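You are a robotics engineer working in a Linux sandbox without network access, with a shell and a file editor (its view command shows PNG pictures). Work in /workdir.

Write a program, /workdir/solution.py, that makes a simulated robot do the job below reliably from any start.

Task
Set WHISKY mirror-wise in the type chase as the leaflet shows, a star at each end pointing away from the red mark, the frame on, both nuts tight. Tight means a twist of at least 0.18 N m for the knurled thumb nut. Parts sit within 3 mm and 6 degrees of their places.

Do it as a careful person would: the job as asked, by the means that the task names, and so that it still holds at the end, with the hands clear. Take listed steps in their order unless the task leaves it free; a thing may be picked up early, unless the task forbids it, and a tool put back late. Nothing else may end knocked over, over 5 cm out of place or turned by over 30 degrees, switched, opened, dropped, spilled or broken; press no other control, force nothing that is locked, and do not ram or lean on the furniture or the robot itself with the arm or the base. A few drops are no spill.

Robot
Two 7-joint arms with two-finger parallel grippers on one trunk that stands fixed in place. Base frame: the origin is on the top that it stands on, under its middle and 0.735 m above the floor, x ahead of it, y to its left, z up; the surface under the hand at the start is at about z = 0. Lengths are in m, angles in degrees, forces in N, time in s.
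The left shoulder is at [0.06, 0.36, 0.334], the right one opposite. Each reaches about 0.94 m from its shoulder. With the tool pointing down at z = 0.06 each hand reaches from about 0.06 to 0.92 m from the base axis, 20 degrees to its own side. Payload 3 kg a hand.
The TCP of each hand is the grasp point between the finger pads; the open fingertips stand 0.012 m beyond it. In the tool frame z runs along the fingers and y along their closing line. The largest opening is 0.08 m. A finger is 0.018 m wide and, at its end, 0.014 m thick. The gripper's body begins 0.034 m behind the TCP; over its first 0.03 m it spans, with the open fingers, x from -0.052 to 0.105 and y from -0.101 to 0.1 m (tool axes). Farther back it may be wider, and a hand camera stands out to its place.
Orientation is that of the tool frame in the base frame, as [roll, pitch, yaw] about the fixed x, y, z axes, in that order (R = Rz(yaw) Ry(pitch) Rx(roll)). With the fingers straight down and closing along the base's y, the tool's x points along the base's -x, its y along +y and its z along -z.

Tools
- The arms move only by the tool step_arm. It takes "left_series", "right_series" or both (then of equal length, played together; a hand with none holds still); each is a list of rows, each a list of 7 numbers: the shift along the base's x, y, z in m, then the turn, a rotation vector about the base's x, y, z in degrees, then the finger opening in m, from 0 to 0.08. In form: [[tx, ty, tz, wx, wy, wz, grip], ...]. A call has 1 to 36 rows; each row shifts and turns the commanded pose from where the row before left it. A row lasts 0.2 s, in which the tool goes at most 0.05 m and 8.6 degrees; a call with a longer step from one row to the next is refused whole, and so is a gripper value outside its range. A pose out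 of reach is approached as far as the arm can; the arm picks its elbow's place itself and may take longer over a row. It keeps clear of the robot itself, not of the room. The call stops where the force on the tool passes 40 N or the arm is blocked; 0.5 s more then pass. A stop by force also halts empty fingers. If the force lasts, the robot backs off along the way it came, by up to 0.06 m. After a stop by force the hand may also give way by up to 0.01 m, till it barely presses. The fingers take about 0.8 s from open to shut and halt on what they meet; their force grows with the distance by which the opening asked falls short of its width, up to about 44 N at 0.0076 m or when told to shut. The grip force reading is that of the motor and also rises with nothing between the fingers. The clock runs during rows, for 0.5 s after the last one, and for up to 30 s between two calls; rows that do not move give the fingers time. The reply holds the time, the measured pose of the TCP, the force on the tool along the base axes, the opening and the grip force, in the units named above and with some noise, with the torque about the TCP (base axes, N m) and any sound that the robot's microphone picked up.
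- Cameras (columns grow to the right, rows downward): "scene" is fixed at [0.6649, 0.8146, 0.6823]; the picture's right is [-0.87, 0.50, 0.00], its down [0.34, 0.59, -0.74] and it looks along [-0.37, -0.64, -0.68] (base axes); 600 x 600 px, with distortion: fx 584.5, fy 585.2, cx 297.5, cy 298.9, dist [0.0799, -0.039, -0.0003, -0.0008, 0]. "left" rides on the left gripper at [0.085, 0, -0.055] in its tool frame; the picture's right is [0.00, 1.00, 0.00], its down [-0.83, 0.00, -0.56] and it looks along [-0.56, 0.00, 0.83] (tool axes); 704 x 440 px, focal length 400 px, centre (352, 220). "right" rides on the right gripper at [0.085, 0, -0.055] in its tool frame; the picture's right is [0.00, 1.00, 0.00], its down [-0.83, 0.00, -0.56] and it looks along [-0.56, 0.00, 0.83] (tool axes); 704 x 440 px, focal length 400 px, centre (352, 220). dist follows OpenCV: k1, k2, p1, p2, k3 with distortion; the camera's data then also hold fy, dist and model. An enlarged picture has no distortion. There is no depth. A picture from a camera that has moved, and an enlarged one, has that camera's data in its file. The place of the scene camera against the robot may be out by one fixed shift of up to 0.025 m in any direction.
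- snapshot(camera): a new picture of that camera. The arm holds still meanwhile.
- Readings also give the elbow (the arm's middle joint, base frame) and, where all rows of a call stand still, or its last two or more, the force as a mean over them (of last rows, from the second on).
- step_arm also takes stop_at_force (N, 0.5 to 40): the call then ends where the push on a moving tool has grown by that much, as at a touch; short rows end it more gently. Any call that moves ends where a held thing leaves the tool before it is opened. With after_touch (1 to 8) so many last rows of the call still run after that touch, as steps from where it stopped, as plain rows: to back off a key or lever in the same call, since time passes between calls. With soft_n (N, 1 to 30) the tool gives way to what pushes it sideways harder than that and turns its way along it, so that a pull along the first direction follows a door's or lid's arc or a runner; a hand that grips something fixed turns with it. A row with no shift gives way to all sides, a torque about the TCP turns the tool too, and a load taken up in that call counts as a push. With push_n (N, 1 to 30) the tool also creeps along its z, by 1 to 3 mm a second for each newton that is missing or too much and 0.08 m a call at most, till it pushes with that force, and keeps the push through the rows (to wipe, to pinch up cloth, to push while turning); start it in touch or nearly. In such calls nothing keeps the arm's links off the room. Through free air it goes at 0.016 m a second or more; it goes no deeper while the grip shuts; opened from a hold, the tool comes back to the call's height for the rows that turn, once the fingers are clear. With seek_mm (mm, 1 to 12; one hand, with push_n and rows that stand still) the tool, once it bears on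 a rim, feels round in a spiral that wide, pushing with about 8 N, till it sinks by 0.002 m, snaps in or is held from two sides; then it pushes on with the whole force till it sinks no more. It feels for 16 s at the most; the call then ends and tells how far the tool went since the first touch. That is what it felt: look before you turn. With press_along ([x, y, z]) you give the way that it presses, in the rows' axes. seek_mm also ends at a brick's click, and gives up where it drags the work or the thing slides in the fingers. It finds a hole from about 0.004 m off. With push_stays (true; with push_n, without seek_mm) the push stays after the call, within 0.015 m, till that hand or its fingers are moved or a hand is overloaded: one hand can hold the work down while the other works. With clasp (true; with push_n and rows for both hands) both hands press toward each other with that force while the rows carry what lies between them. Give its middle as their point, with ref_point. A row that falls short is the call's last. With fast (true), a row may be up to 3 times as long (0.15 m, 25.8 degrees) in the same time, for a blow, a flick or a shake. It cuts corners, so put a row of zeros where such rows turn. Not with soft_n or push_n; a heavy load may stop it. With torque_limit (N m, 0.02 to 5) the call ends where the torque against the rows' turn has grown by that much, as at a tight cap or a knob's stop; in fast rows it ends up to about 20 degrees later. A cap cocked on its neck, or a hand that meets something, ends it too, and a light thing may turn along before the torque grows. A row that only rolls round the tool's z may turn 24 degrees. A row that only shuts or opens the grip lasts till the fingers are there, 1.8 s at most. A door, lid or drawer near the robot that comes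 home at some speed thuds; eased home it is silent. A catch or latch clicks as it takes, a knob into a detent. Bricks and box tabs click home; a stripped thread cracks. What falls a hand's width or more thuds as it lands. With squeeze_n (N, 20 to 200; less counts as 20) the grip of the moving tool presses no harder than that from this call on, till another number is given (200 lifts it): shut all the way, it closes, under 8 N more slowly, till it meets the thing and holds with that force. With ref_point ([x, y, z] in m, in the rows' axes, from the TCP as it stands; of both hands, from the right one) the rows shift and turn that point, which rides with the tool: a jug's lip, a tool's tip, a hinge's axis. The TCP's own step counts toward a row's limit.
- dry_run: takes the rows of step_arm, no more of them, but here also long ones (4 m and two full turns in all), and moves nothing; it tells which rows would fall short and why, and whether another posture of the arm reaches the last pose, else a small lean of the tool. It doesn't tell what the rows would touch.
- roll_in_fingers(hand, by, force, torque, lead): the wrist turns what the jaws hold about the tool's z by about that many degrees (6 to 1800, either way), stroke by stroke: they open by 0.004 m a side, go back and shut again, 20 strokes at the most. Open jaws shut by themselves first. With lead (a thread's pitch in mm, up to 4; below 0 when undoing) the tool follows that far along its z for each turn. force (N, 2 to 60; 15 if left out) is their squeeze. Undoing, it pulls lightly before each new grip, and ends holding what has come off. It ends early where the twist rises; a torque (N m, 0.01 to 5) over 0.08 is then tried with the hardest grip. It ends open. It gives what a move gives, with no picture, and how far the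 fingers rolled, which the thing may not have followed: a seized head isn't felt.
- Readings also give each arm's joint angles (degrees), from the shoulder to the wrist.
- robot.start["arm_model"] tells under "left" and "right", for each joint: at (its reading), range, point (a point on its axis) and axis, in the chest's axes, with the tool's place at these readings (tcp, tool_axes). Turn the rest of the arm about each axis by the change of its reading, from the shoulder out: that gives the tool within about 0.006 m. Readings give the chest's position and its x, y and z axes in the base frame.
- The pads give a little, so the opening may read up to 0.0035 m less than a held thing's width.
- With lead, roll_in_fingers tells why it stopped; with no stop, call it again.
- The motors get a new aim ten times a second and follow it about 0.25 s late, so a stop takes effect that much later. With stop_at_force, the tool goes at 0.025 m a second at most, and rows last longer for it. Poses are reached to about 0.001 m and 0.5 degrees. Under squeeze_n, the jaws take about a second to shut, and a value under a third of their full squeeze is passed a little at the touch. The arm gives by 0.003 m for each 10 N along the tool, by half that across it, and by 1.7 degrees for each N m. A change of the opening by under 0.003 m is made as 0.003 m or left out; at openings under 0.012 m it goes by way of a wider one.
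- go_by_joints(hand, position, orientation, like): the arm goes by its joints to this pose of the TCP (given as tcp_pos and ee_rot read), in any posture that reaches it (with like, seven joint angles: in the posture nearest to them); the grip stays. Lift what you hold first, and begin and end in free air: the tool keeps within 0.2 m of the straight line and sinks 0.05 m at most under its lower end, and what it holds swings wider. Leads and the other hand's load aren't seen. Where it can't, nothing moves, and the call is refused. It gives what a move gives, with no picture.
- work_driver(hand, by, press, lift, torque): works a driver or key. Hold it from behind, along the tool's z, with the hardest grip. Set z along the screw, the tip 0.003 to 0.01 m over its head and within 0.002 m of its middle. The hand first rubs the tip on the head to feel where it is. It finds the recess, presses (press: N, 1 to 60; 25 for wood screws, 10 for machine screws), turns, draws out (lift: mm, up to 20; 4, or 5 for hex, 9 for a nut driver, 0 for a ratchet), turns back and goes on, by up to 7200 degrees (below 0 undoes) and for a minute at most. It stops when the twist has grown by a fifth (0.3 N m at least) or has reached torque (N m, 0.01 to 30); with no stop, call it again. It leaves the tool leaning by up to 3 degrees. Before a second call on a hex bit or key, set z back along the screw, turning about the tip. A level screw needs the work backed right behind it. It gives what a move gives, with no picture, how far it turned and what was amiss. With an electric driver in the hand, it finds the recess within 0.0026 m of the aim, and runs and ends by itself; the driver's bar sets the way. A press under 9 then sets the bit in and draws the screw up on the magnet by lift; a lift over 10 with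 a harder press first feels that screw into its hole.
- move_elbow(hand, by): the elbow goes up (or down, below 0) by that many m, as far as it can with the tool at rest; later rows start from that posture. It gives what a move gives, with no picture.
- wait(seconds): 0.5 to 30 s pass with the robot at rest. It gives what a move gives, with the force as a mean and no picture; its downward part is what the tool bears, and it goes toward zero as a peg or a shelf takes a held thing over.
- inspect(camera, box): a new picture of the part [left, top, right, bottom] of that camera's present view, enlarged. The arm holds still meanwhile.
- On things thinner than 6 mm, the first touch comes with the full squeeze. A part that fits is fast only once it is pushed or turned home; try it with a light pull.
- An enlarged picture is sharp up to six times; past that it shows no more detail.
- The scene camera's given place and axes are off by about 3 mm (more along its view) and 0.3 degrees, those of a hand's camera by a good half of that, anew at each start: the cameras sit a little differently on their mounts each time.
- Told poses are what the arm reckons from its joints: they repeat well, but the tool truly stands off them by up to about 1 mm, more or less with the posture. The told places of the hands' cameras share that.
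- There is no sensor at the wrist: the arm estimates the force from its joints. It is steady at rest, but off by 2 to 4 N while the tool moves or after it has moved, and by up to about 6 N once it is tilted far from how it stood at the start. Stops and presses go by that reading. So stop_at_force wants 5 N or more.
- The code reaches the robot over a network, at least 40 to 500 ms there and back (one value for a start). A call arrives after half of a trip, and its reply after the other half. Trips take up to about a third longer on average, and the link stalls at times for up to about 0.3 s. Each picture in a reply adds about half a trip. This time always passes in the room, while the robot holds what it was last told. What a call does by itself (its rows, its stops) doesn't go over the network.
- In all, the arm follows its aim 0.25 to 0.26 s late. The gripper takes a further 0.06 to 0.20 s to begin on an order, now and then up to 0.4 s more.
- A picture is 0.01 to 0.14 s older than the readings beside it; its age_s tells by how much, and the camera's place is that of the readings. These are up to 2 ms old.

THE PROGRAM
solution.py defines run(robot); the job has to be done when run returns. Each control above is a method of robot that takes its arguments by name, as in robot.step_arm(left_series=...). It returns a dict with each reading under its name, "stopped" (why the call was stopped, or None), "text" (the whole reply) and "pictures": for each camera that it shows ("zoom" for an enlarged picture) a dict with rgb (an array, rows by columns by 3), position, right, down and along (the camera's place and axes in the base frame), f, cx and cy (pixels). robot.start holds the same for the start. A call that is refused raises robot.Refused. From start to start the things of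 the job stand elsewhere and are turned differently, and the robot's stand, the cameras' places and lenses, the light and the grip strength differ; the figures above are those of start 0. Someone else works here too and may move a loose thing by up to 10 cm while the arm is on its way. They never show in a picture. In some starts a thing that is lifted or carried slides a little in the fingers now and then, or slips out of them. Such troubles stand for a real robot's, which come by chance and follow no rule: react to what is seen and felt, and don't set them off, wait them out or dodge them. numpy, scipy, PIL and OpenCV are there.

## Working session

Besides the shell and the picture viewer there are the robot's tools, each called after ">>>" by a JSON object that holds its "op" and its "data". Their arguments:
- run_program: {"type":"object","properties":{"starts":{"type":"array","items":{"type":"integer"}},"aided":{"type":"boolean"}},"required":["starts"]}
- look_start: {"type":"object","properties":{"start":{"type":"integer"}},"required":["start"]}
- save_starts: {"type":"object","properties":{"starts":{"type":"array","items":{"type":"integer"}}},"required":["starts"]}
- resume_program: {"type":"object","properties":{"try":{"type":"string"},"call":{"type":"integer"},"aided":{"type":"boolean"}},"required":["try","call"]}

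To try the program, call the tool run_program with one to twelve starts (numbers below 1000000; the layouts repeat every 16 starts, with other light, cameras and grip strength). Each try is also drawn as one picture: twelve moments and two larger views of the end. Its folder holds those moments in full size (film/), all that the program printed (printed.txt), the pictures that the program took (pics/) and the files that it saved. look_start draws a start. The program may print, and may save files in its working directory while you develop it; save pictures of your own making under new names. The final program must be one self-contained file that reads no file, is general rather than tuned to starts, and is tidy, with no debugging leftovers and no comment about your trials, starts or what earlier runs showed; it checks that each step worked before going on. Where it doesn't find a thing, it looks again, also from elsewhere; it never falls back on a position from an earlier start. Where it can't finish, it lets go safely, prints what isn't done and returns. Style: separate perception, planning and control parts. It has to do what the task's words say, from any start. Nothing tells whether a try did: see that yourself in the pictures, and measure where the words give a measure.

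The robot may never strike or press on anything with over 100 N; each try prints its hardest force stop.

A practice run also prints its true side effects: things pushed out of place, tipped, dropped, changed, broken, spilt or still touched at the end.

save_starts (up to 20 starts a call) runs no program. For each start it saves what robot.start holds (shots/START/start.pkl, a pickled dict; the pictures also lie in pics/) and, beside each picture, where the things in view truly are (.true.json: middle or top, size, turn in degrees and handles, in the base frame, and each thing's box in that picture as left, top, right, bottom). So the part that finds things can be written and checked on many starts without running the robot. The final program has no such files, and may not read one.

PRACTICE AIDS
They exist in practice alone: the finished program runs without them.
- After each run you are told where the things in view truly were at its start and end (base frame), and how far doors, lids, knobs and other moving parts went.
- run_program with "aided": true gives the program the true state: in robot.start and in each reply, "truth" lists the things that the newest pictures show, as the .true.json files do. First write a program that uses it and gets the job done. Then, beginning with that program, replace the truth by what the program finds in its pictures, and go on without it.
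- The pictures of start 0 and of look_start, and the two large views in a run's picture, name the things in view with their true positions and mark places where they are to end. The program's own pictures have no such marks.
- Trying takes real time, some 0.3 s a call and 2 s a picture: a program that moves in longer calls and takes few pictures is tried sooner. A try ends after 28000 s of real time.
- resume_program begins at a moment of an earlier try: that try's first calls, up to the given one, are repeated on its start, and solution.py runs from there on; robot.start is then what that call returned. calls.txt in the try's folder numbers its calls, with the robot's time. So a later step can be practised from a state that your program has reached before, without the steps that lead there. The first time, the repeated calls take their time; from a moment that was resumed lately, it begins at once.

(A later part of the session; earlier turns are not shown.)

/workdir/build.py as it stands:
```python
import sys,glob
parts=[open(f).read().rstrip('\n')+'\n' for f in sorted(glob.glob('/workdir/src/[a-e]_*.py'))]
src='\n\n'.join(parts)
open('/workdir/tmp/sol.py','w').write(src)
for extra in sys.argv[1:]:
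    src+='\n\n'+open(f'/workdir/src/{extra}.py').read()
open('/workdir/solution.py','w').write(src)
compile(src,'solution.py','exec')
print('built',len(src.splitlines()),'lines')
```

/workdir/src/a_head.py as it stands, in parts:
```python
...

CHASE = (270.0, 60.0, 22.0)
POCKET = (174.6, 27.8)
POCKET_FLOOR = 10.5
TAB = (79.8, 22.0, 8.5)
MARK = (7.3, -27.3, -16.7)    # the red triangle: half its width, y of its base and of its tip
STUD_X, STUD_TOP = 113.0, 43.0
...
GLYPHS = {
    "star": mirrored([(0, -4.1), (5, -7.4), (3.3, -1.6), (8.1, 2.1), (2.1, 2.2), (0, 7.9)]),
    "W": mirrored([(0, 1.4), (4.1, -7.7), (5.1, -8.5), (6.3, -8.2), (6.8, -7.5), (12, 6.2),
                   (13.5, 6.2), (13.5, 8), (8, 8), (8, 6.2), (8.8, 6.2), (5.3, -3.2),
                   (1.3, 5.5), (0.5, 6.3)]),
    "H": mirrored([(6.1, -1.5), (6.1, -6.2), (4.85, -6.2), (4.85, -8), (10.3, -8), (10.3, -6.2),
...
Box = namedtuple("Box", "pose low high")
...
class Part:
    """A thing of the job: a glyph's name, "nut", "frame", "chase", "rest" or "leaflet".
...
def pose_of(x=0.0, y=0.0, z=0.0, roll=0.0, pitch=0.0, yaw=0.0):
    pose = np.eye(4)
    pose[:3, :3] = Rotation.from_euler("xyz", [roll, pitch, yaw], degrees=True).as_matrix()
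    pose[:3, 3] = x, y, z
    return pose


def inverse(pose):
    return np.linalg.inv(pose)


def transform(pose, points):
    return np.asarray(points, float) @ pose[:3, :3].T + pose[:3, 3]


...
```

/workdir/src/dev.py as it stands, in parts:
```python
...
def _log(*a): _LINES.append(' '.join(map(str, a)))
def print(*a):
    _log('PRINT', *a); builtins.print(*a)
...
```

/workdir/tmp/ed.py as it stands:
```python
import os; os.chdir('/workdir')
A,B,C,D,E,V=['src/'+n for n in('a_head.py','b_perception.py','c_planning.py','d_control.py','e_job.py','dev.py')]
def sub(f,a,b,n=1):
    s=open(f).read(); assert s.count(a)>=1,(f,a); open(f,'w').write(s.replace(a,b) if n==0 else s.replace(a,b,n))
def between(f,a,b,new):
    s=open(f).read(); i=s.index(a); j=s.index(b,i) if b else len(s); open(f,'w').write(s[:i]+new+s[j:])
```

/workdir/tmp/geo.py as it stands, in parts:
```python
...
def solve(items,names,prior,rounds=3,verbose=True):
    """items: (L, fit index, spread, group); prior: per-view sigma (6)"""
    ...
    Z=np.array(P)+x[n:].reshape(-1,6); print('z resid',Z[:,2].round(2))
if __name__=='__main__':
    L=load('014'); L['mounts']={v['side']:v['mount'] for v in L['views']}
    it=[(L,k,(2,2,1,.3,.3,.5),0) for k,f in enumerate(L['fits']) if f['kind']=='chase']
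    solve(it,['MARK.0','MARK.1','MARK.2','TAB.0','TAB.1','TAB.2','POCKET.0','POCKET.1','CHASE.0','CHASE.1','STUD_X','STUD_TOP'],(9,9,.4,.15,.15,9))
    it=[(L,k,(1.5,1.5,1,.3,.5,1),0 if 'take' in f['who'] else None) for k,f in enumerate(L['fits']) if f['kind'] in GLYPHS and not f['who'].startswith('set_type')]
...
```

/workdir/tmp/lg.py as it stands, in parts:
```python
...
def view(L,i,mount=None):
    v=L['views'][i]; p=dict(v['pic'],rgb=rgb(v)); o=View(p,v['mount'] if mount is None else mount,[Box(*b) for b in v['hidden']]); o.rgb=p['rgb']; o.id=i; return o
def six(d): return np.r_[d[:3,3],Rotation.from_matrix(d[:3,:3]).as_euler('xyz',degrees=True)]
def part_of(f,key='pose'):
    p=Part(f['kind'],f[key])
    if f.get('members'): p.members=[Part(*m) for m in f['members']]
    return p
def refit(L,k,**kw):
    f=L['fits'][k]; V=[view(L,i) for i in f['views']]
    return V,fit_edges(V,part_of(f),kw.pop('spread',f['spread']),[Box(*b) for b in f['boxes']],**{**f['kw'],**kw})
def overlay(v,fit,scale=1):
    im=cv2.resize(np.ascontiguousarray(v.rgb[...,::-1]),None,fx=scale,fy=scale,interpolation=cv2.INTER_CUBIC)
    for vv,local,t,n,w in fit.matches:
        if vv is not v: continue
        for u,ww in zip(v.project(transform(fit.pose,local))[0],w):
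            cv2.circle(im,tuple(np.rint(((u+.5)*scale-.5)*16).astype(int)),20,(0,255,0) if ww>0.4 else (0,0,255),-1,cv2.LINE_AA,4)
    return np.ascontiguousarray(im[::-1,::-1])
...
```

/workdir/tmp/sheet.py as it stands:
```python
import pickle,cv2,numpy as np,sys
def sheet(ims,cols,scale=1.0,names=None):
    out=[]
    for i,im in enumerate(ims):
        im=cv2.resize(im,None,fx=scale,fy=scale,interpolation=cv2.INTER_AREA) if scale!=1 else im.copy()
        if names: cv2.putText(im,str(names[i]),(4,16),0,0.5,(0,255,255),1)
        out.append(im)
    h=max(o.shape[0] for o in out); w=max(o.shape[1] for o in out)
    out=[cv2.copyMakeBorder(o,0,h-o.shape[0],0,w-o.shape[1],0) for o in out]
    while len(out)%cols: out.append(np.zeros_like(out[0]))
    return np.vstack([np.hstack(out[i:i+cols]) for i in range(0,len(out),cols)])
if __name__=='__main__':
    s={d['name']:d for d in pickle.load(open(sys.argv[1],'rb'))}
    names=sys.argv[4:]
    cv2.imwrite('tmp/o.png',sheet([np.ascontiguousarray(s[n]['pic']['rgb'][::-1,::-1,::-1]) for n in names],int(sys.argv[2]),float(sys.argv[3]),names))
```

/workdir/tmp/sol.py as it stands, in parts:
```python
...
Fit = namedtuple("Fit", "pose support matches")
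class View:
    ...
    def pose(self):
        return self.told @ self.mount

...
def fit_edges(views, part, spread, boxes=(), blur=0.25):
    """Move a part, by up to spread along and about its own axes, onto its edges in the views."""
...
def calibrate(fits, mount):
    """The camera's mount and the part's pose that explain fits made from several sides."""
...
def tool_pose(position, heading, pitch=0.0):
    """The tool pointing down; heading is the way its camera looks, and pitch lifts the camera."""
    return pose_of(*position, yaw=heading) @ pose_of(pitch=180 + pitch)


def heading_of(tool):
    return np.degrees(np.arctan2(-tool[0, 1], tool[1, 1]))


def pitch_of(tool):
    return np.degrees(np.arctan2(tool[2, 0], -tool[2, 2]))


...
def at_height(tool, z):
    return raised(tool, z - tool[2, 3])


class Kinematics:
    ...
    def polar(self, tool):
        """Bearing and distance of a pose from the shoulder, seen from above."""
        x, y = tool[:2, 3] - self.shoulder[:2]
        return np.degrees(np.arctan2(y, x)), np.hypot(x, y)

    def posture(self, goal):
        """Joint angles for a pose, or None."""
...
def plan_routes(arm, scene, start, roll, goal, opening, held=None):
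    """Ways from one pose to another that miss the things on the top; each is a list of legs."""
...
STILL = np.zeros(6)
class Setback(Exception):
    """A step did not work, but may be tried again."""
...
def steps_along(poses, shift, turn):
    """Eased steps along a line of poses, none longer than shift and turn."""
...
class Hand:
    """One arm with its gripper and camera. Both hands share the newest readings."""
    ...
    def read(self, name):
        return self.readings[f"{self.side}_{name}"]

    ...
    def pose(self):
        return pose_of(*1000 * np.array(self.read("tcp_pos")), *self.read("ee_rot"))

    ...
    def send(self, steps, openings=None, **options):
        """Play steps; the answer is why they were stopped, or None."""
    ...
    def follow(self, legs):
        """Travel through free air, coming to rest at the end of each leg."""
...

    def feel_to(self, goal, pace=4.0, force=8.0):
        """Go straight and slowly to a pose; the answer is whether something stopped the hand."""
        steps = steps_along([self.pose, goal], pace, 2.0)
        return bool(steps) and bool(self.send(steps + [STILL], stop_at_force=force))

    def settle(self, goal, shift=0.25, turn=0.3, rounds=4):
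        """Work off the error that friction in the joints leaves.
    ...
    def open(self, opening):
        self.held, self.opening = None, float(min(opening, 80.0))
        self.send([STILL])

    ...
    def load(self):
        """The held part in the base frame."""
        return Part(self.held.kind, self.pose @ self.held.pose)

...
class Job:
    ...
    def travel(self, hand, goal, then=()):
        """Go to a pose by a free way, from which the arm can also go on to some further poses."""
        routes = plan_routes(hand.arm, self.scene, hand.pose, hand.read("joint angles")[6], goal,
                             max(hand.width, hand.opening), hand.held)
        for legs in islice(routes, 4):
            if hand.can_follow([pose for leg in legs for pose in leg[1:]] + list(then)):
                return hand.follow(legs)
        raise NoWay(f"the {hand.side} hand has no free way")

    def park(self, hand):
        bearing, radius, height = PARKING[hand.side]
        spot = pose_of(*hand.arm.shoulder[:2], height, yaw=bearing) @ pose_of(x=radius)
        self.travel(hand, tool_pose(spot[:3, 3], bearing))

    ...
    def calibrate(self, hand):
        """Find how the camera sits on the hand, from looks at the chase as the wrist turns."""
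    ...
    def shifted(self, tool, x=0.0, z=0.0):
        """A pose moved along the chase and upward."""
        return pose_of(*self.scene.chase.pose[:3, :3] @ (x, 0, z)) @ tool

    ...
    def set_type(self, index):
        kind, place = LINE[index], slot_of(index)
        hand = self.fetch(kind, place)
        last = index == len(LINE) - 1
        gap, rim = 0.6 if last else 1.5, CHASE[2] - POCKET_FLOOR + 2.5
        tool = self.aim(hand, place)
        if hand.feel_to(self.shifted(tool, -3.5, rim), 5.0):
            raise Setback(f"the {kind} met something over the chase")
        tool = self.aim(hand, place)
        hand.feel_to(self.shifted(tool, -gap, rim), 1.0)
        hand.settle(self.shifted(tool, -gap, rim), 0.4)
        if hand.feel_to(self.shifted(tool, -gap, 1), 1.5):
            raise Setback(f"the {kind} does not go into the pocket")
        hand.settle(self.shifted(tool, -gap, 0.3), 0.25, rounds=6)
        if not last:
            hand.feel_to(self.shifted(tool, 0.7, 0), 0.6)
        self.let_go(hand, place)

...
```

```bash
cd /workdir && grep -v ' view ' runs/017_start1/log.txt | sed -n '20,60p' | cut -c1-260
```

```text
#27 42s r follow<travel<calibrate n22 [456.8 300.3 100. ] h64.9 p-0.1 F[-0.5, -0.4, 1.5] Tz-0.16 w79.9 q[54, 58, 9, 64, -9, 59, -2]  
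   fit0 chase calibrate<take<fetch move [-1.77  0.56  0.09  0.3  -0.2   0.17] support [0.56 0.56 0.67 0.49 0.76 0.71] truth 0.9 1.0 0.1 yaw 0.1 tilt 0
#30 46s r follow<travel<calibrate n13 [456.5 300.3  99.9] h135.2 p0.2 F[0.1, -0.1, 0.0] Tz-0.04 w79.9 q[47, 60, 20, 63, -20, 61, -68]  
   fit1 chase calibrate<take<fetch move [-1.54 -0.23  1.12  0.58 -0.27  0.19] support [0.71 0.57 0.68 0.54 0.78 0.61] truth 1.1 0.2 1.1 yaw 0.1 tilt 0
#33 50s r follow<travel<calibrate n12 [457.  300.2 100.2] h-155.6 p0.0 F[-0.7, 0.0, 0.8] Tz0.07 w79.9 q[41, 62, 31, 62, -30, 63, -133]  
   fit2 chase calibrate<take<fetch move [-1.06 -1.52  1.34 -0.15 -0.13  0.23] support [0.67 0.74 0.74 0.66 0.75 0.78] truth 1.6 -1.1 1.3 yaw 0.1 tilt 0
   mount [ 1.92 -0.99  0.72 -0.11 -0.24 -0.19] scatter 0.187
#36 56s r follow<travel<take n20 [275.6 337.2 100.6] h81.4 p-0.3 F[-0.3, 0.3, 0.0] Tz0.06 w37.7 q[33, 69, 61, 77, -62, 69, 18]  
   fit3 star measure_loose<take<fetch move [ 0.6   0.02  0.    0.    0.   -2.69] support [0.66 0.73 0.7  0.74 0.67 0.4 ] truth 0.6 -0.7 0.0 yaw 0.3 tilt 0
#38 58s r follow<take<fetch n4 [275.2 339.7  69.7] h81.4 p0.2 F[-0.7, -0.5, 0.8] Tz-0.13 w37.7 q[35, 72, 59, 75, -62, 67, 18]  
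#39 61s r feel_to<take<fetch n10 [275.2 339.2  32. ] h81.1 p0.0 F[-0.7, 0.5, 0.9] Tz-0.02 w37.7 q[36, 76, 58, 73, -65, 65, 18]  
#40 62s r shut<take<fetch n2 [275.2 339.2  32. ] h81.1 p0.0 F[-0.6, 0.8, 1.1] Tz-0.02 w19.7 q[36, 76, 58, 73, -65, 65, 18]  
#41 65s r lift<take<fetch n7 [275.1 339.6 100.3] h81.1 p0.0 F[-0.8, -0.2, -2.9] Tz-0.06 w19.7 q[32, 73, 66, 76, -67, 72, 19] load@chase [ 100.85 -155.88   68.3    -0.1    -0.     35.97] 
#43 67s r follow<travel<fetch n8 [403.2 247.3 100. ] h45.1 p-0.1 F[-0.9, 0.6, -0.3] Tz0.01 w19.7 q[14, 68, 65, 87, -65, 68, 46] load@chase [75.8   0.01 68.   -0.1   0.1  -0.03] 
   fit4 star measure_load<aim<set_type move [-0.34  0.39  0.89  0.    0.26  0.  ] support [0.81 0.72 0.78 0.64 0.74 0.46] truth 1.4 -0.4 0.9 yaw 0.1 tilt 0
   fit5 chase measure_chase<aim<set_type move [-0.61 -0.15 -0.23  0.    0.   -0.16] support [0.71 0.66 0.51 0.51 0.7  0.71] truth 1.7 -0.1 -0.2 yaw -0.0 tilt 0
#45 70s r feel_to<set_type<do n11 [405.3 251.5  54.9] h45.2 p-0.1 F[-1.3, 0.2, 0.2] Tz0.03 w19.7 q[16, 73, 62, 84, -68, 65, 46] load@chase [71.61 -0.72 23.79 -0.1   0.36  0.23] 
   fit6 star measure_load<aim<set_type move [ 0.08  0.28  0.22 -0.    0.27 -0.  ] support [0.63 0.66 0.7  0.64 0.72 0.36] truth 1.2 -0.2 1.0 yaw 0.2 tilt 0
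   fit7 chase measure_chase<aim<set_type move [ 0.04  0.29  0.15  0.    0.   -0.1 ] support [0.73 0.69 0.55 0.5  0.72 0.72] truth 1.7 0.2 0.2 yaw -0.1 tilt 0
#47 73s r feel_to<set_type<do n5 [403.9 249.4  55.7] h44.7 p1.0 F[-1.1, 0.6, -1.0] Tz-0.03 w19.7 q[17, 72, 62, 84, -67, 66, 46] load@chase [74.73 -0.05 24.81 -0.   -0.47 -0.17] 
#48 76s r feel_to<set_type<do n11 [403.9 249.1  42.8] h44.6 p0.5 F[-0.6, -0.1, 0.1] Tz0.08 w19.7 q[17, 73, 61, 84, -68, 65, 47] load@chase [74.67  0.22 11.91  0.1   0.03 -0.27] 
#49 77s r settle<set_type<do n5 [404.  249.1  42.8] h45.1 p0.4 F[0.1, 0.1, 2.0] Tz0.03 w19.7 q[17, 73, 61, 84, -68, 65, 46] load@chase [74.54  0.29 11.91  0.1   0.13  0.23] 
#50 79s r settle<set_type<do n5 [403.9 250.   42.7] h45.1 p0.4 F[-1.3, -0.3, 3.9] Tz0.02 w19.7 q[17, 73, 61, 84, -68, 65, 46] load@chase [73.97 -0.42 11.81  0.1   0.13  0.23] 
#51 81s r settle<set_type<do n5 [403.9 250.   42.7] h44.7 p0.3 F[-1.2, -1.6, 4.3] Tz0.04 w19.7 q[17, 73, 61, 84, -68, 65, 47] load@chase [73.92 -0.47 11.81 -0.    0.23 -0.17] 
#52 82s r settle<set_type<do n5 [404.  249.9  42.6] h44.7 p0.2 F[-1.8, -0.1, 5.7] Tz0.03 w19.7 q[17, 73, 61, 84, -68, 65, 47] load@chase [73.87 -0.33 11.71 -0.    0.33 -0.17] 
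#53 84s r settle<set_type<do n5 [404.2 249.9  42.7] h44.7 p0.5 F[-1.7, 0.1, 6.0] Tz0.01 w19.7 q[17, 73, 61, 84, -68, 65, 46] load@chase [73.89 -0.3  11.8  -0.2   0.03 -0.17] 
#54 86s r settle<set_type<do n5 [404.3 249.8  42.7] h44.7 p0.5 F[-1.7, 0.0, 6.0] Tz0.01 w19.7 q[17, 73, 61, 84, -68, 65, 46] load@chase [73.89 -0.1  11.8  -0.1   0.03 -0.17] 
#55 88s r feel_to<set_type<do n7 [403.4 248.9  42.8] h45.0 p0.5 F[0.0, 0.6, 9.2] Tz-0.12 w19.7 q[17, 73, 61, 84, -68, 65, 46] load@chase [75.16  0.06 11.91  0.2   0.03  0.13] 
#56 90s r open<let_go<set_type n1 [403.2 248.8  42.7] h45.0 p0.5 F[-2.1, 0.0, 1.7] Tz-0.09 w33.6 q[17, 73, 61, 84, -68, 65, 46]  
#57 92s r lift<let_go<set_type n6 [402.6 247.6  95.8] h45.0 p0.5 F[-0.6, -0.8, -0.6] Tz-0.03 w33.6 q[15, 68, 64, 86, -64, 68, 46]  
   fit8 chase measure_chase<let_go<set_type move [-0.59 -0.42  0.    0.    0.    0.26] support [0.64 0.51 0.62 0.44 0.57 0.59] truth 1.1 -0.2 0.0 yaw 0.1 tilt 0
   fit9 star measure_member<let_go<set_type move [-0.19 -0.02  0.   -0.    0.    0.24] support [0.43 0.5  0.39 0.47 0.49 0.27] truth 1.0 -0.4 -0.5 yaw 0.4 tilt 0
#60 94s r follow<travel<park n21 [424.9 136.1 182.5] h41.7 p0.3 F[3.9, -0.1, -0.9] Tz-0.07 w33.6 q[-8, 56, 75, 108, -59, 68, 47]  stopped in row 7 (right hand): the arm was blocked (forearm on something outside); the commanded pose is now the measured one
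PRINT Traceback (most recent call last):
  File "solution.py", line 1523, in run
    try: globals().get('experiment', _run)(_Robot(robot))
         ~~~~~~~~~~~~~~~~~~~~~~~~~~~~~~~~~^^^^^^^^^^^^^^^
  File "solution.py", line 1434, in run
    Job(robot).do()
    ~~~~~~~~~~~~~^^
  File "solution.py", line 1425, in do
```

View /workdir/runs/017_start1/film.png

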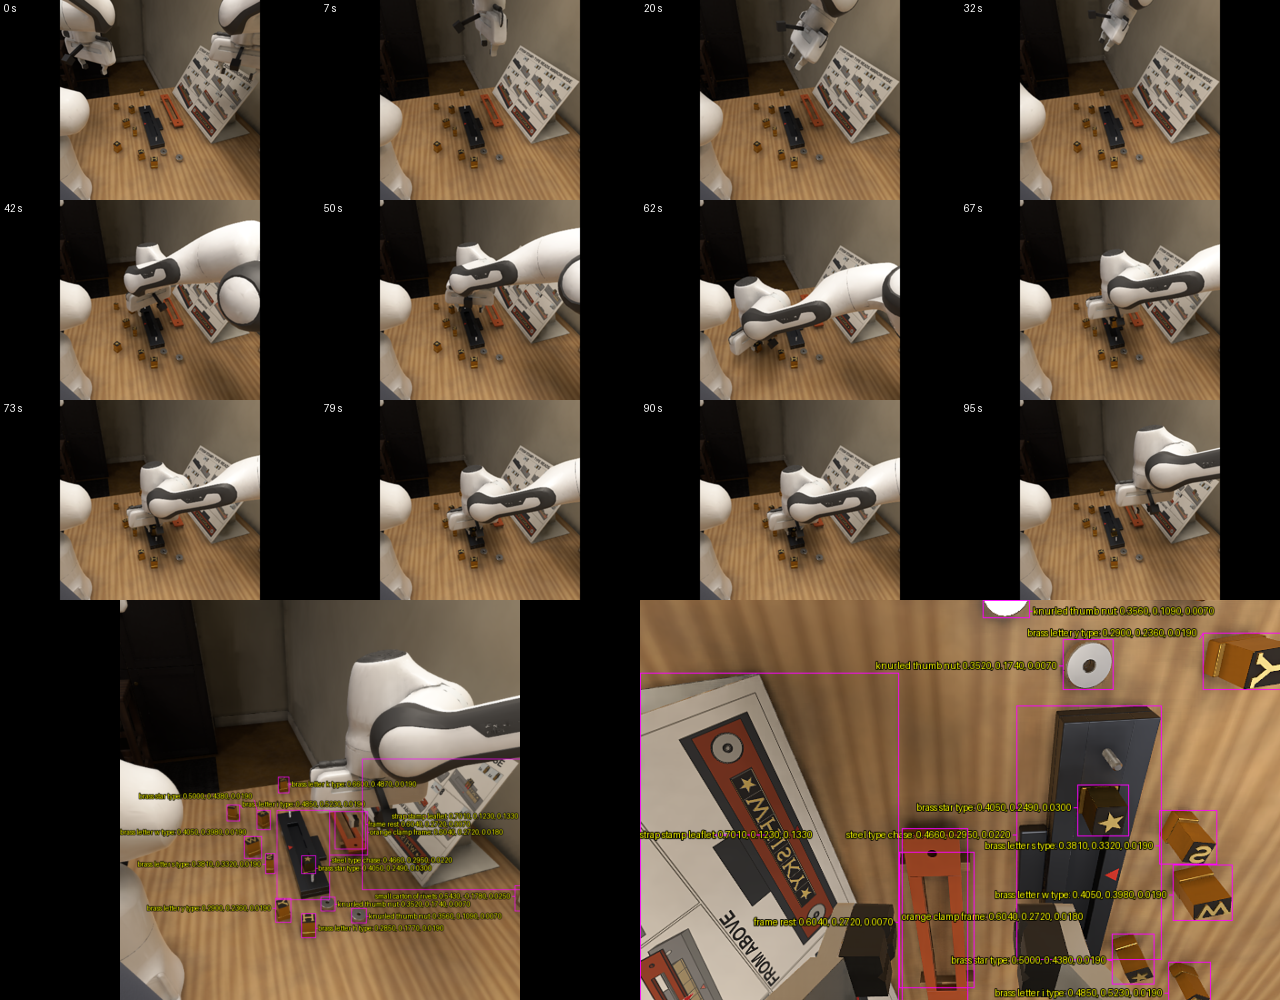

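```bash
cd /workdir && python3 -c "
import pickle
st=pickle.load(open('shots/1/start.pkl','rb'))
for s in('left','right'): print(st['arm_model'][s]['range'], st['arm_model'][s]['at'])
"; cat > src/x1.py <<'EOF'
def experiment(robot):
    job=Job(robot); L,R=job.hands['left'],job.hands['right']
    def st(tag,h=R): _log('RES',tag,f"t{h.readings['clock']:.1f}",h.pose[:3,3].round(),round(heading_of(h.pose)),np.round(h.read('joint angles')).astype(int).tolist(),np.round(1000*np.array(h.read('elbow'))).tolist())
    def slow(goal,h=R):
        legs=next(plan_routes(h.arm,job.scene,h.pose,h.read('joint angles')[6],goal,80))
        arc=legs[1]
        for a,b in zip(arc[::2],arc[2::2]):
            h.send(steps_along([h.pose,b],35,7.5)); st('  .',h)
    def elbow(by,h=R):
        rep=robot.move_elbow(hand=h.side,by=by); h.readings.update(rep); st(f'elbow {by}',h); _log('RES',rep['text'][:160].replace('\n',' '))
    def joints(goal,h=R,like=None):
        like=h.arm.posture(goal) if like is None else like
        rep=robot.go_by_joints(hand=h.side,position=(goal[:3,3]/1000).tolist(),orientation=Rotation.from_matrix(goal[:3,:3]).as_euler('xyz',degrees=True).tolist(),like=like.tolist())
        h.readings.update(rep); st(f'joints {like.round()}',h); _log('RES',rep['text'][:200].replace('\n',' '))
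    job.park(R); job.park(L); st('park')
    job.travel(R,tool_pose((457,300,100),65)); st('c1')
    slow(tool_pose((457,300,100),135)); slow(tool_pose((457,300,100),204)); st('c3')
    slow(tool_pose((276,337,100),81)); st('star')
    elbow(0.3)
    R.send([STILL]*5); st('still')
    R.follow([[R.pose,at_height(R.pose,60)]]); st('down')
    R.follow([[R.pose,at_height(R.pose,100)]]); st('up')
    slow(tool_pose((403,247,100),45)); st('chase')
    elbow(0.3)
    joints(tool_pose((276,337,100),81))
    joints(tool_pose((403,247,100),225))
    joints(tool_pose((359,-220,480),25))
    joints(tool_pose((403,247,100),45))
EOF
python3 build.py dev x1
```

```text
[[-164.0, 164.0], [-99.0, 99.0], [-164.0, 164.0], [6.0, 174.0], [-164.0, 164.0], [-33.0, 179.0], [-209.0, 119.0]] [-25.75, -39.18, 4.05, 161.1, 3.01, 58.02, -24.2]
[[-164.0, 164.0], [-99.0, 99.0], [-164.0, 164.0], [6.0, 174.0], [-164.0, 164.0], [-33.0, 179.0], [-209.0, 119.0]] [31.48, 11.53, 5.43, 107.67, -1.2, 60.91, 37.36]
built 1559 lines
```

>>> {"op": "run_program", "data": {"starts": [1], "aided": true}}

```text
start 1: the program ran to its end; ended at 53 s after 36 calls; force stops 0; side effects: none; picture: runs/018_start1/film.png
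truly, at the start (base frame, m): steel type chase middle [0.466, 0.295, 0.022], turned -135.0 degrees; brass star type middle [0.276, 0.34, 0.019], turned -99.0 degrees; brass letter y type middle [0.29, 0.236, 0.019], turned -129.0 degrees; brass letter k type middle [0.66, 0.487, 0.019], turned -132.0 degrees; brass letter s type middle [0.381, 0.332, 0.019], turned 126.0 degrees; brass letter i type middle [0.485, 0.523, 0.019], turned 15.0 degrees; brass letter h type middle [0.285, 0.177, 0.019], turned -56.0 degrees; brass letter w type middle [0.405, 0.398, 0.019], turned -29.0 degrees; brass star type middle [0.5, 0.438, 0.019], turned 162.0 degrees; orange clamp frame middle [0.604, 0.272, 0.018], turned -136.0 degrees; knurled thumb nut middle [0.352, 0.174, 0.007], turned -46.0 degrees; knurled thumb nut middle [0.356, 0.109, 0.007], turned -162.0 degrees; strap stamp leaflet middle [0.701, 0.123, 0.133], turned -131.0 degrees; small carton of rivets middle [0.543, -0.178, 0.025], turned -131.0 degrees; small carton of burrs middle [0.488, -0.234, 0.033], turned -136.0 degrees; frame rest middle [0.604, 0.272, 0.007], turned -136.0 degrees
truly, at the end (base frame, m): steel type chase middle [0.466, 0.295, 0.022], turned -135.0 degrees; brass star type middle [0.276, 0.34, 0.019], turned -99.0 degrees; brass letter y type middle [0.29, 0.236, 0.019], turned -129.0 degrees; brass letter k type middle [0.66, 0.487, 0.019], turned -132.0 degrees; brass letter s type middle [0.381, 0.332, 0.019], turned 126.0 degrees; brass letter i type middle [0.485, 0.523, 0.019], turned 15.0 degrees; brass letter h type middle [0.285, 0.177, 0.019], turned -56.0 degrees; brass letter w type middle [0.405, 0.398, 0.019], turned -29.0 degrees; brass star type middle [0.5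, 0.438, 0.019], turned 162.0 degrees; orange clamp frame middle [0.604, 0.272, 0.018], turned -136.0 degrees; knurled thumb nut middle [0.352, 0.174, 0.007], turned -46.0 degrees; knurled thumb nut middle [0.356, 0.109, 0.007], turned -162.0 degrees; frame rest middle [0.604, 0.272, 0.007], turned -136.0 degrees; strap stamp leaflet middle [0.701, 0.123, 0.133], turned -131.0 degrees
Traceback (most recent call last):
  File "solution.py", line 1523, in run
    try: globals().get('experiment', _run)(_Robot(robot))
         ~~~~~~~~~~~~~~~~~~~~~~~~~~~~~~~~~^^^^^^^^^^^^^^^
  File "solution.py", line 1556, in experiment
    joints(tool_pose((276,337,100),81))
    ~~~~~~^^^^^^^^^^^^^^^^^^^^^^^^^^^^^
  File "solution.py", line 1544, in joints
    rep=robot.go_by_joints(hand=h.side,position=(goal[:3,3]/1000).tolist(),orientation=Rotation.from_matrix(goal[:3,:3]).as_euler('xyz',degrees=True).tolist(),like=like.tolist())
  File "solution.py", line 1473, in call
    rep = getattr(s.r, name)(**kw); s.n += 1
Refused: it found no way there; nothing moved
```

```bash
cd /workdir && grep RES runs/018_start1/log.txt | cut -c5-220
```

```text
park t6.6 [ 359. -220.  480.] 25 [28, -41, -2, 134, -1, 87, 2] [-67.0, -431.0, 626.0]
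c1 t11.9 [457. 299. 100.] 65 [53, 58, 9, 64, -10, 59, -2] [235.0, -103.0, 435.0]
  . t13.2 [457. 299. 100.] 77 [52, 58, 12, 64, -11, 59, -13] [239.0, -106.0, 434.0]
  . t14.6 [457. 300. 100.] 88 [51, 58, 13, 64, -13, 60, -24] [242.0, -108.0, 432.0]
  . t15.9 [457. 300. 100.] 100 [50, 58, 15, 64, -15, 60, -35] [245.0, -110.0, 432.0]
  . t17.2 [457. 300.  99.] 112 [48, 59, 17, 63, -17, 60, -46] [248.0, -111.0, 430.0]
  . t18.5 [457. 300. 101.] 123 [48, 59, 19, 63, -19, 61, -56] [250.0, -112.0, 429.0]
  . t19.8 [457. 300.  99.] 135 [46, 60, 21, 63, -20, 61, -68] [255.0, -115.0, 427.0]
  . t21.1 [457. 300. 100.] 147 [45, 60, 22, 63, -22, 61, -78] [257.0, -116.0, 426.0]
  . t22.4 [458. 300.  98.] 158 [44, 61, 24, 63, -24, 62, -89] [260.0, -118.0, 424.0]
  . t23.7 [457. 300. 100.] 169 [43, 61, 26, 63, -26, 62, -100] [262.0, -120.0, 424.0]
  . t25.0 [458. 300. 100.] -179 [42, 61, 28, 63, -27, 62, -111] [265.0, -122.0, 423.0]
  . t26.3 [457. 300. 100.] -168 [42, 62, 29, 63, -29, 62, -122] [267.0, -123.0, 421.0]
  . t27.6 [456. 300. 100.] -156 [40, 62, 31, 63, -31, 62, -132] [270.0, -125.0, 421.0]
c3 t27.6 [456. 300. 100.] -156 [40, 62, 31, 63, -31, 62, -132] [270.0, -125.0, 421.0]
  . t29.1 [426. 310. 100.] -176 [44, 59, 28, 66, -28, 60, -110] [257.0, -119.0, 432.0]
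  . t30.6 [397. 317. 100.] 163 [47, 57, 25, 69, -25, 59, -88] [244.0, -112.0, 442.0]
  . t32.1 [367. 325. 100.] 143 [50, 55, 22, 72, -22, 57, -66] [228.0, -106.0, 452.0]
  . t33.6 [335. 330. 100.] 122 [54, 53, 19, 75, -19, 55, -44] [212.0, -101.0, 463.0]
  . t35.6 [307. 333. 100.] 102 [48, 55, 32, 77, -31, 57, -16] [229.0, -110.0, 459.0]
  . t37.9 [276. 338. 100.] 81 [33, 70, 62, 77, -62, 69, 18] [281.0, -130.0, 406.0]
star t37.9 [276. 338. 100.] 81 [33, 70, 62, 77, -62, 69, 18] [281.0, -130.0, 406.0]
elbow 0.3 t38.9 [276. 338. 100.] 81 [33, 70, 62, 77, -62, 69, 18] [281.0, -130.0, 405.0]
clock: 38.9 left_tcp_pos: [0.3295, 0.6811, 0.4504] left_ee_rot: [-179.8, 0.0, -129.8] left_force: [0.4, -0.9, 0.2] left_torque: [-0.12, 0.07, -0.24] left_width:
still t40.6 [276. 338. 100.] 81 [33, 70, 62, 77, -62, 69, 18] [281.0, -130.0, 406.0]
down t42.1 [276. 337.  60.] 81 [34, 73, 59, 76, -64, 66, 18] [280.0, -124.0, 387.0]
up t43.6 [276. 338. 100.] 81 [34, 69, 61, 77, -61, 68, 18] [279.0, -129.0, 409.0]
  . t44.7 [299. 324.  99.] 75 [30, 69, 61, 79, -62, 68, 23] [290.0, -142.0, 411.0]
  . t45.8 [321. 310. 101.] 69 [28, 67, 60, 80, -61, 67, 27] [298.0, -153.0, 418.0]
  . t46.9 [344. 296. 100.] 63 [25, 66, 60, 82, -60, 66, 31] [307.0, -166.0, 423.0]
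  . t48.0 [363. 280. 100.] 57 [22, 66, 60, 84, -60, 66, 36] [315.0, -178.0, 426.0]
  . t49.1 [384. 264. 100.] 51 [20, 64, 59, 86, -59, 65, 40] [321.0, -191.0, 433.0]
  . t50.2 [402. 247. 101.] 45 [17, 63, 58, 87, -58, 64, 44] [326.0, -203.0, 439.0]
chase t50.2 [402. 247. 101.] 45 [17, 63, 58, 87, -58, 64, 44] [326.0, -203.0, 439.0]
elbow 0.3 t52.3 [403. 247. 100.] 45 [57, 43, 5, 91, -4, 47, 18] [205.0, -127.0, 511.0]
clock: 52.3 left_tcp_pos: [0.3296, 0.6811, 0.4503] left_ee_rot: [-179.8, 0.0, -129.8] left_force: [0.2, -1.3, 0.6] left_torque: [-0.06, 0.04, -0.24] left_width:
```

```bash
cd /workdir/tmp && python3 -c "
from lg import *
L=load('017'); ims=[]
for k in(4,6):
    V,f=refit(L,k); print(six(inverse(L['fits'][k]['pose'])@f.pose),f.support)
    im=overlay(V[0],f,4); ims.append(im[0:900,1408-330:1408+330])
cv2.imwrite('o.png',np.hstack(ims))
"
```

```text
[-0.34  0.39  0.89  0.    0.26  0.  ] [0.81 0.72 0.78 0.64 0.74 0.46]
[ 0.08  0.28  0.22 -0.    0.27 -0.  ] [0.63 0.66 0.7  0.64 0.72 0.36]
```

View /workdir/tmp/o.png

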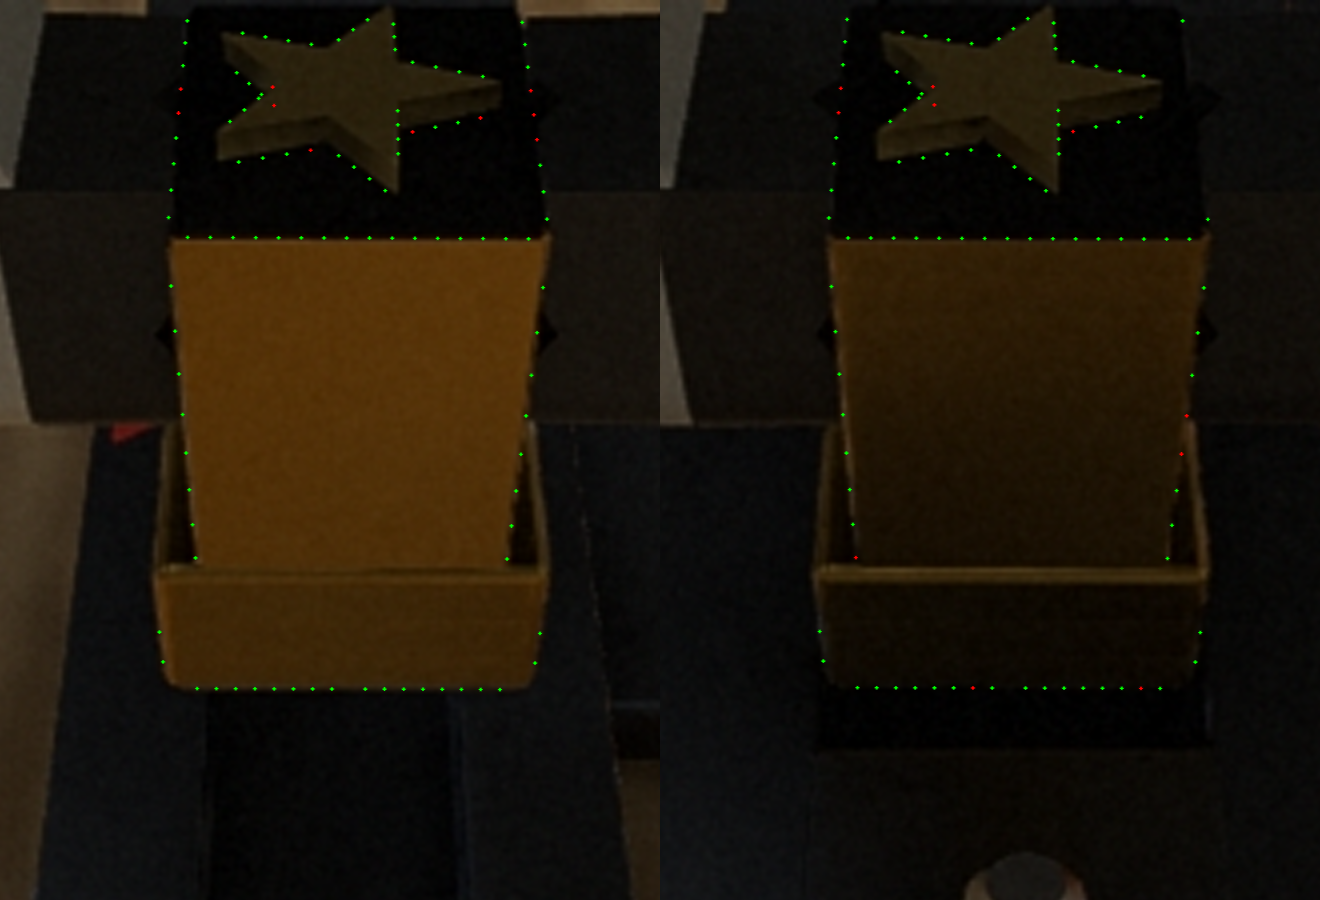

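```bash
cd /workdir/tmp && cat > cal.py <<'EOF'
from geo import *
def recal(L,side):
    ks=[k for k,f in enumerate(L['fits']) if f['who'].startswith('calibrate') and L['views'][f['views'][0]]['side']==side][:3]
    if not ks: return None
    F=[]
    for k in ks:
        f=L['fits'][k]; v=view(L,f['views'][0],np.eye(4))
        F.append(Fit(f['pose'],None,fit_edges([v],part_of(f),f['spread'],[Box(*b) for b in f['boxes']]).matches))
    return calibrate(F,np.eye(4))
def report(runs):
  for r,L in runs.items():
    for side in('left','right'):
        c=recal(L,side)
        if not c: continue
        L.setdefault('mounts',{})[side]=c[0]; out=[]; lo=[]
        for f in L['fits']:
            vv=L['views'][f['views'][0]]
            if vv['side']!=side or f['kind'] not in GLYPHS: continue
            v=view(L,f['views'][0],c[0])
            if f['who'].startswith('measure_load'):
                p=fit_edges([v],Part(f['kind'],f['out']),(2,1.5,2,0,3,0)).pose; d=inverse(p)@vv['tool']; out.append([d[0,3],32-d[2,3],pitch_of(d)])
            elif f['who'].startswith(('take','measure_loose')):
                lo.append(fit_edges([v],Part(f['kind'],f['out']),(2,2,2,0,0,1)).pose[2,3])
        print(r,side,six(c[0]),round(c[2],3),'held x,z,pitch',np.mean(out,0),'loose z',np.round(lo,2))
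if __name__=='__main__':
    runs={r:load(r) for r in('014','017')}
    report(runs)
    it=[(L,k,(2,2,1,.3,.3,.5),0) for L in runs.values() for k,f in enumerate(L['fits']) if f['kind']=='chase']
    solve(it,['MARK.0','MARK.1','MARK.2','TAB.0','TAB.1','TAB.2','POCKET.0','POCKET.1','CHASE.0','CHASE.1','STUD_TOP'],(9,9,.6,.2,.2,9),2)
    report(runs)
EOF
python3 cal.py
```

```text
014 left [-1.13  0.42  0.21 -0.    0.09  0.05] 0.196 held x,z,pitch [-0.34  0.32  0.64] loose z [-0.69 -0.24 -0.85]
014 right [ 0.14  0.34 -1.7   0.09  0.07  0.04] 0.157 held x,z,pitch [0.18 0.83 0.49] loose z [-0.21  0.56]
017 right [ 1.92 -0.99  0.72 -0.11 -0.24 -0.19] 0.187 held x,z,pitch [0.09 1.   0.4 ] loose z [0.2]
{'MARK.0': '7.35±0.08', 'MARK.1': '-27.35±0.04', 'MARK.2': '-16.79±0.11', 'TAB.0': '79.55±0.11', 'TAB.1': '21.99±0.04', 'TAB.2': '8.96±0.09', 'POCKET.0': '174.36±0.13', 'POCKET.1': '27.72±0.03', 'CHASE.0': '269.80±0.18', 'CHASE.1': '59.83±0.05', 'STUD_TOP': '43.08±0.09'} rms 0.12629012409957802
{'MARK.0': '7.37±0.08', 'MARK.1': '-27.37±0.05', 'MARK.2': '-16.79±0.12', 'TAB.0': '79.44±0.11', 'TAB.1': '21.95±0.04', 'TAB.2': '9.34±0.09', 'POCKET.0': '174.28±0.14', 'POCKET.1': '27.66±0.04', 'CHASE.0': '269.67±0.18', 'CHASE.1': '59.75±0.05', 'STUD_TOP': '43.17±0.09'} rms 0.09921623088936354
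z resid [ 0.43  0.23  0.55  0.27 -0.08  0.39 -1.68  0.59 -1.73  0.52  0.61  0.54  0.21  0.04  0.18  0.36 -0.63  0.32  0.68 -0.03  0.32  0.2 ]
014 left [-1.22  0.51  0.61  0.02  0.13  0.1 ] 0.155 held x,z,pitch [-0.05  0.    0.63] loose z [-0.99 -0.55 -1.14]
014 right [ 0.21  0.26 -1.09  0.04  0.04  0.03] 0.138 held x,z,pitch [-0.04  0.33  0.52] loose z [-0.66  0.09]
017 right [ 1.91 -1.05  1.01 -0.14 -0.24 -0.18] 0.193 held x,z,pitch [0.23 0.76 0.42] loose z [-0.04]
```

```bash
cd /workdir && PYTHONPATH=tmp python3 - <<'EOF'
from ed import *
sub(A,'CHASE = (270.0, 60.0, 22.0)','CHASE = (269.8, 59.8, 22.0)')
sub(A,'POCKET = (174.6, 27.8)','POCKET = (174.4, 27.7)')
sub(A,'POCKET_FLOOR = 10.5','POCKET_FLOOR = 11.0')
sub(A,'TAB = (79.8, 22.0, 8.5)','TAB = (79.5, 22.0, 9.3)')
sub(A,'MARK = (7.3, -27.3, -16.7)','MARK = (7.35, -27.35, -16.8)')
sub(D,'''    def feel_to(''','''    def elbow_aside(self):
        """Whether the elbow has swung well out of the upright plane through shoulder and hand."""
        plane = pose_of(*self.arm.shoulder, yaw=self.arm.polar(self.pose)[0])
        return abs(transform(inverse(plane), 1000 * np.array(self.read("elbow")))[1]) > 90

    def raise_elbow(self):
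        if self.elbow_aside():
            with suppress(self.robot.Refused):
                self.readings.update(self.robot.move_elbow(hand=self.side, by=0.3))

    def go_by(self, legs):
        """Follow a route. An elbow that the robot has swung aside is raised as soon as may be."""
        self.raise_elbow()
        poses = [pose for leg in legs for pose in leg[1:]]
        if self.elbow_aside():
            while poses and self.elbow_aside():
                piece, poses = poses[:4], poses[4:]
                self.follow([[self.pose, *piece]])
                self.raise_elbow()
            legs = [[self.pose, *poses]]
        if poses:
            self.follow(legs)
            self.raise_elbow()

    def feel_to(''')
sub(E,'return hand.follow(legs)','return hand.go_by(legs)')
sub(E,'''        if hand.feel_to(self.shifted(tool, -gap, 1), 1.5):
            raise Setback(f"the {kind} does not go into the pocket")
        hand.settle(self.shifted(tool, -gap, 0.3), 0.25, rounds=6)
        if not last:
            hand.feel_to(self.shifted(tool, 0.7, 0), 0.6)
''','''        if hand.feel_to(self.shifted(tool, -gap, 1.3), 1.5):
            raise Setback(f"the {kind} does not go into the pocket")
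        hand.settle(self.shifted(tool, -gap, 1.3), 0.25, rounds=6)
        hand.feel_to(self.shifted(tool, -gap if last else 0.7, 0.2), 0.6)
''')
EOF
python3 build.py dev
```

```text
built 1552 lines
```

>>> {"op": "run_program", "data": {"starts": [1], "aided": true}}

```text
start 1: the program ran to its end; ended at 463 s after 273 calls; force stops 0; side effects: stamp nut1 is still touched; picture: runs/019_start1/film.png
truly, at the start (base frame, m): steel type chase middle [0.466, 0.295, 0.022], turned -135.0 degrees; brass star type middle [0.276, 0.34, 0.019], turned -99.0 degrees; brass letter y type middle [0.29, 0.236, 0.019], turned -129.0 degrees; brass letter k type middle [0.66, 0.487, 0.019], turned -132.0 degrees; brass letter s type middle [0.381, 0.332, 0.019], turned 126.0 degrees; brass letter i type middle [0.485, 0.523, 0.019], turned 15.0 degrees; brass letter h type middle [0.285, 0.177, 0.019], turned -56.0 degrees; brass letter w type middle [0.405, 0.398, 0.019], turned -29.0 degrees; brass star type middle [0.5, 0.438, 0.019], turned 162.0 degrees; orange clamp frame middle [0.604, 0.272, 0.018], turned -136.0 degrees; knurled thumb nut middle [0.352, 0.174, 0.007], turned -46.0 degrees; knurled thumb nut middle [0.356, 0.109, 0.007], turned -162.0 degrees; strap stamp leaflet middle [0.701, 0.123, 0.133], turned -131.0 degrees; small carton of rivets middle [0.543, -0.178, 0.025], turned -131.0 degrees; small carton of burrs middle [0.488, -0.234, 0.033], turned -136.0 degrees; frame rest middle [0.604, 0.272, 0.007], turned -136.0 degrees
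truly, at the end (base frame, m): steel type chase middle [0.466, 0.295, 0.022], turned -135.0 degrees; brass star type middle [0.405, 0.249, 0.03], turned -135.0 degrees; brass letter w type middle [0.423, 0.267, 0.03], turned -135.0 degrees; orange clamp frame middle [0.458, 0.302, 0.027], turned 45.0 degrees; knurled thumb nut middle [0.352, 0.174, 0.007], turned -46.0 degrees; knurled thumb nut middle [0.374, 0.219, 0.065], turned -178.0 degrees; frame rest middle [0.604, 0.272, 0.007], turned -136.0 degrees; strap stamp leaflet middle [0.701, 0.123, 0.133], turned -131.0 degrees; small carton of rivets middle [0.543, -0.178, 0.025], turned -131.0 degrees
Traceback (most recent call last):
  File "solution.py", line 1546, in run
    try: globals().get('experiment', _run)(_Robot(robot))
         ~~~~~~~~~~~~~~~~~~~~~~~~~~~~~~~~~^^^^^^^^^^^^^^^
  File "solution.py", line 1457, in run
    Job(robot).do()
    ~~~~~~~~~~~~~^^
  File "solution.py", line 1452, in do
    self.set_nut(side)
    ~~~~~~~~~~~~^^^^^^
  File "solution.py", line 1443, in set_nut
    raise Stuck("stop here")
<run_path>.Stuck: stop here
```

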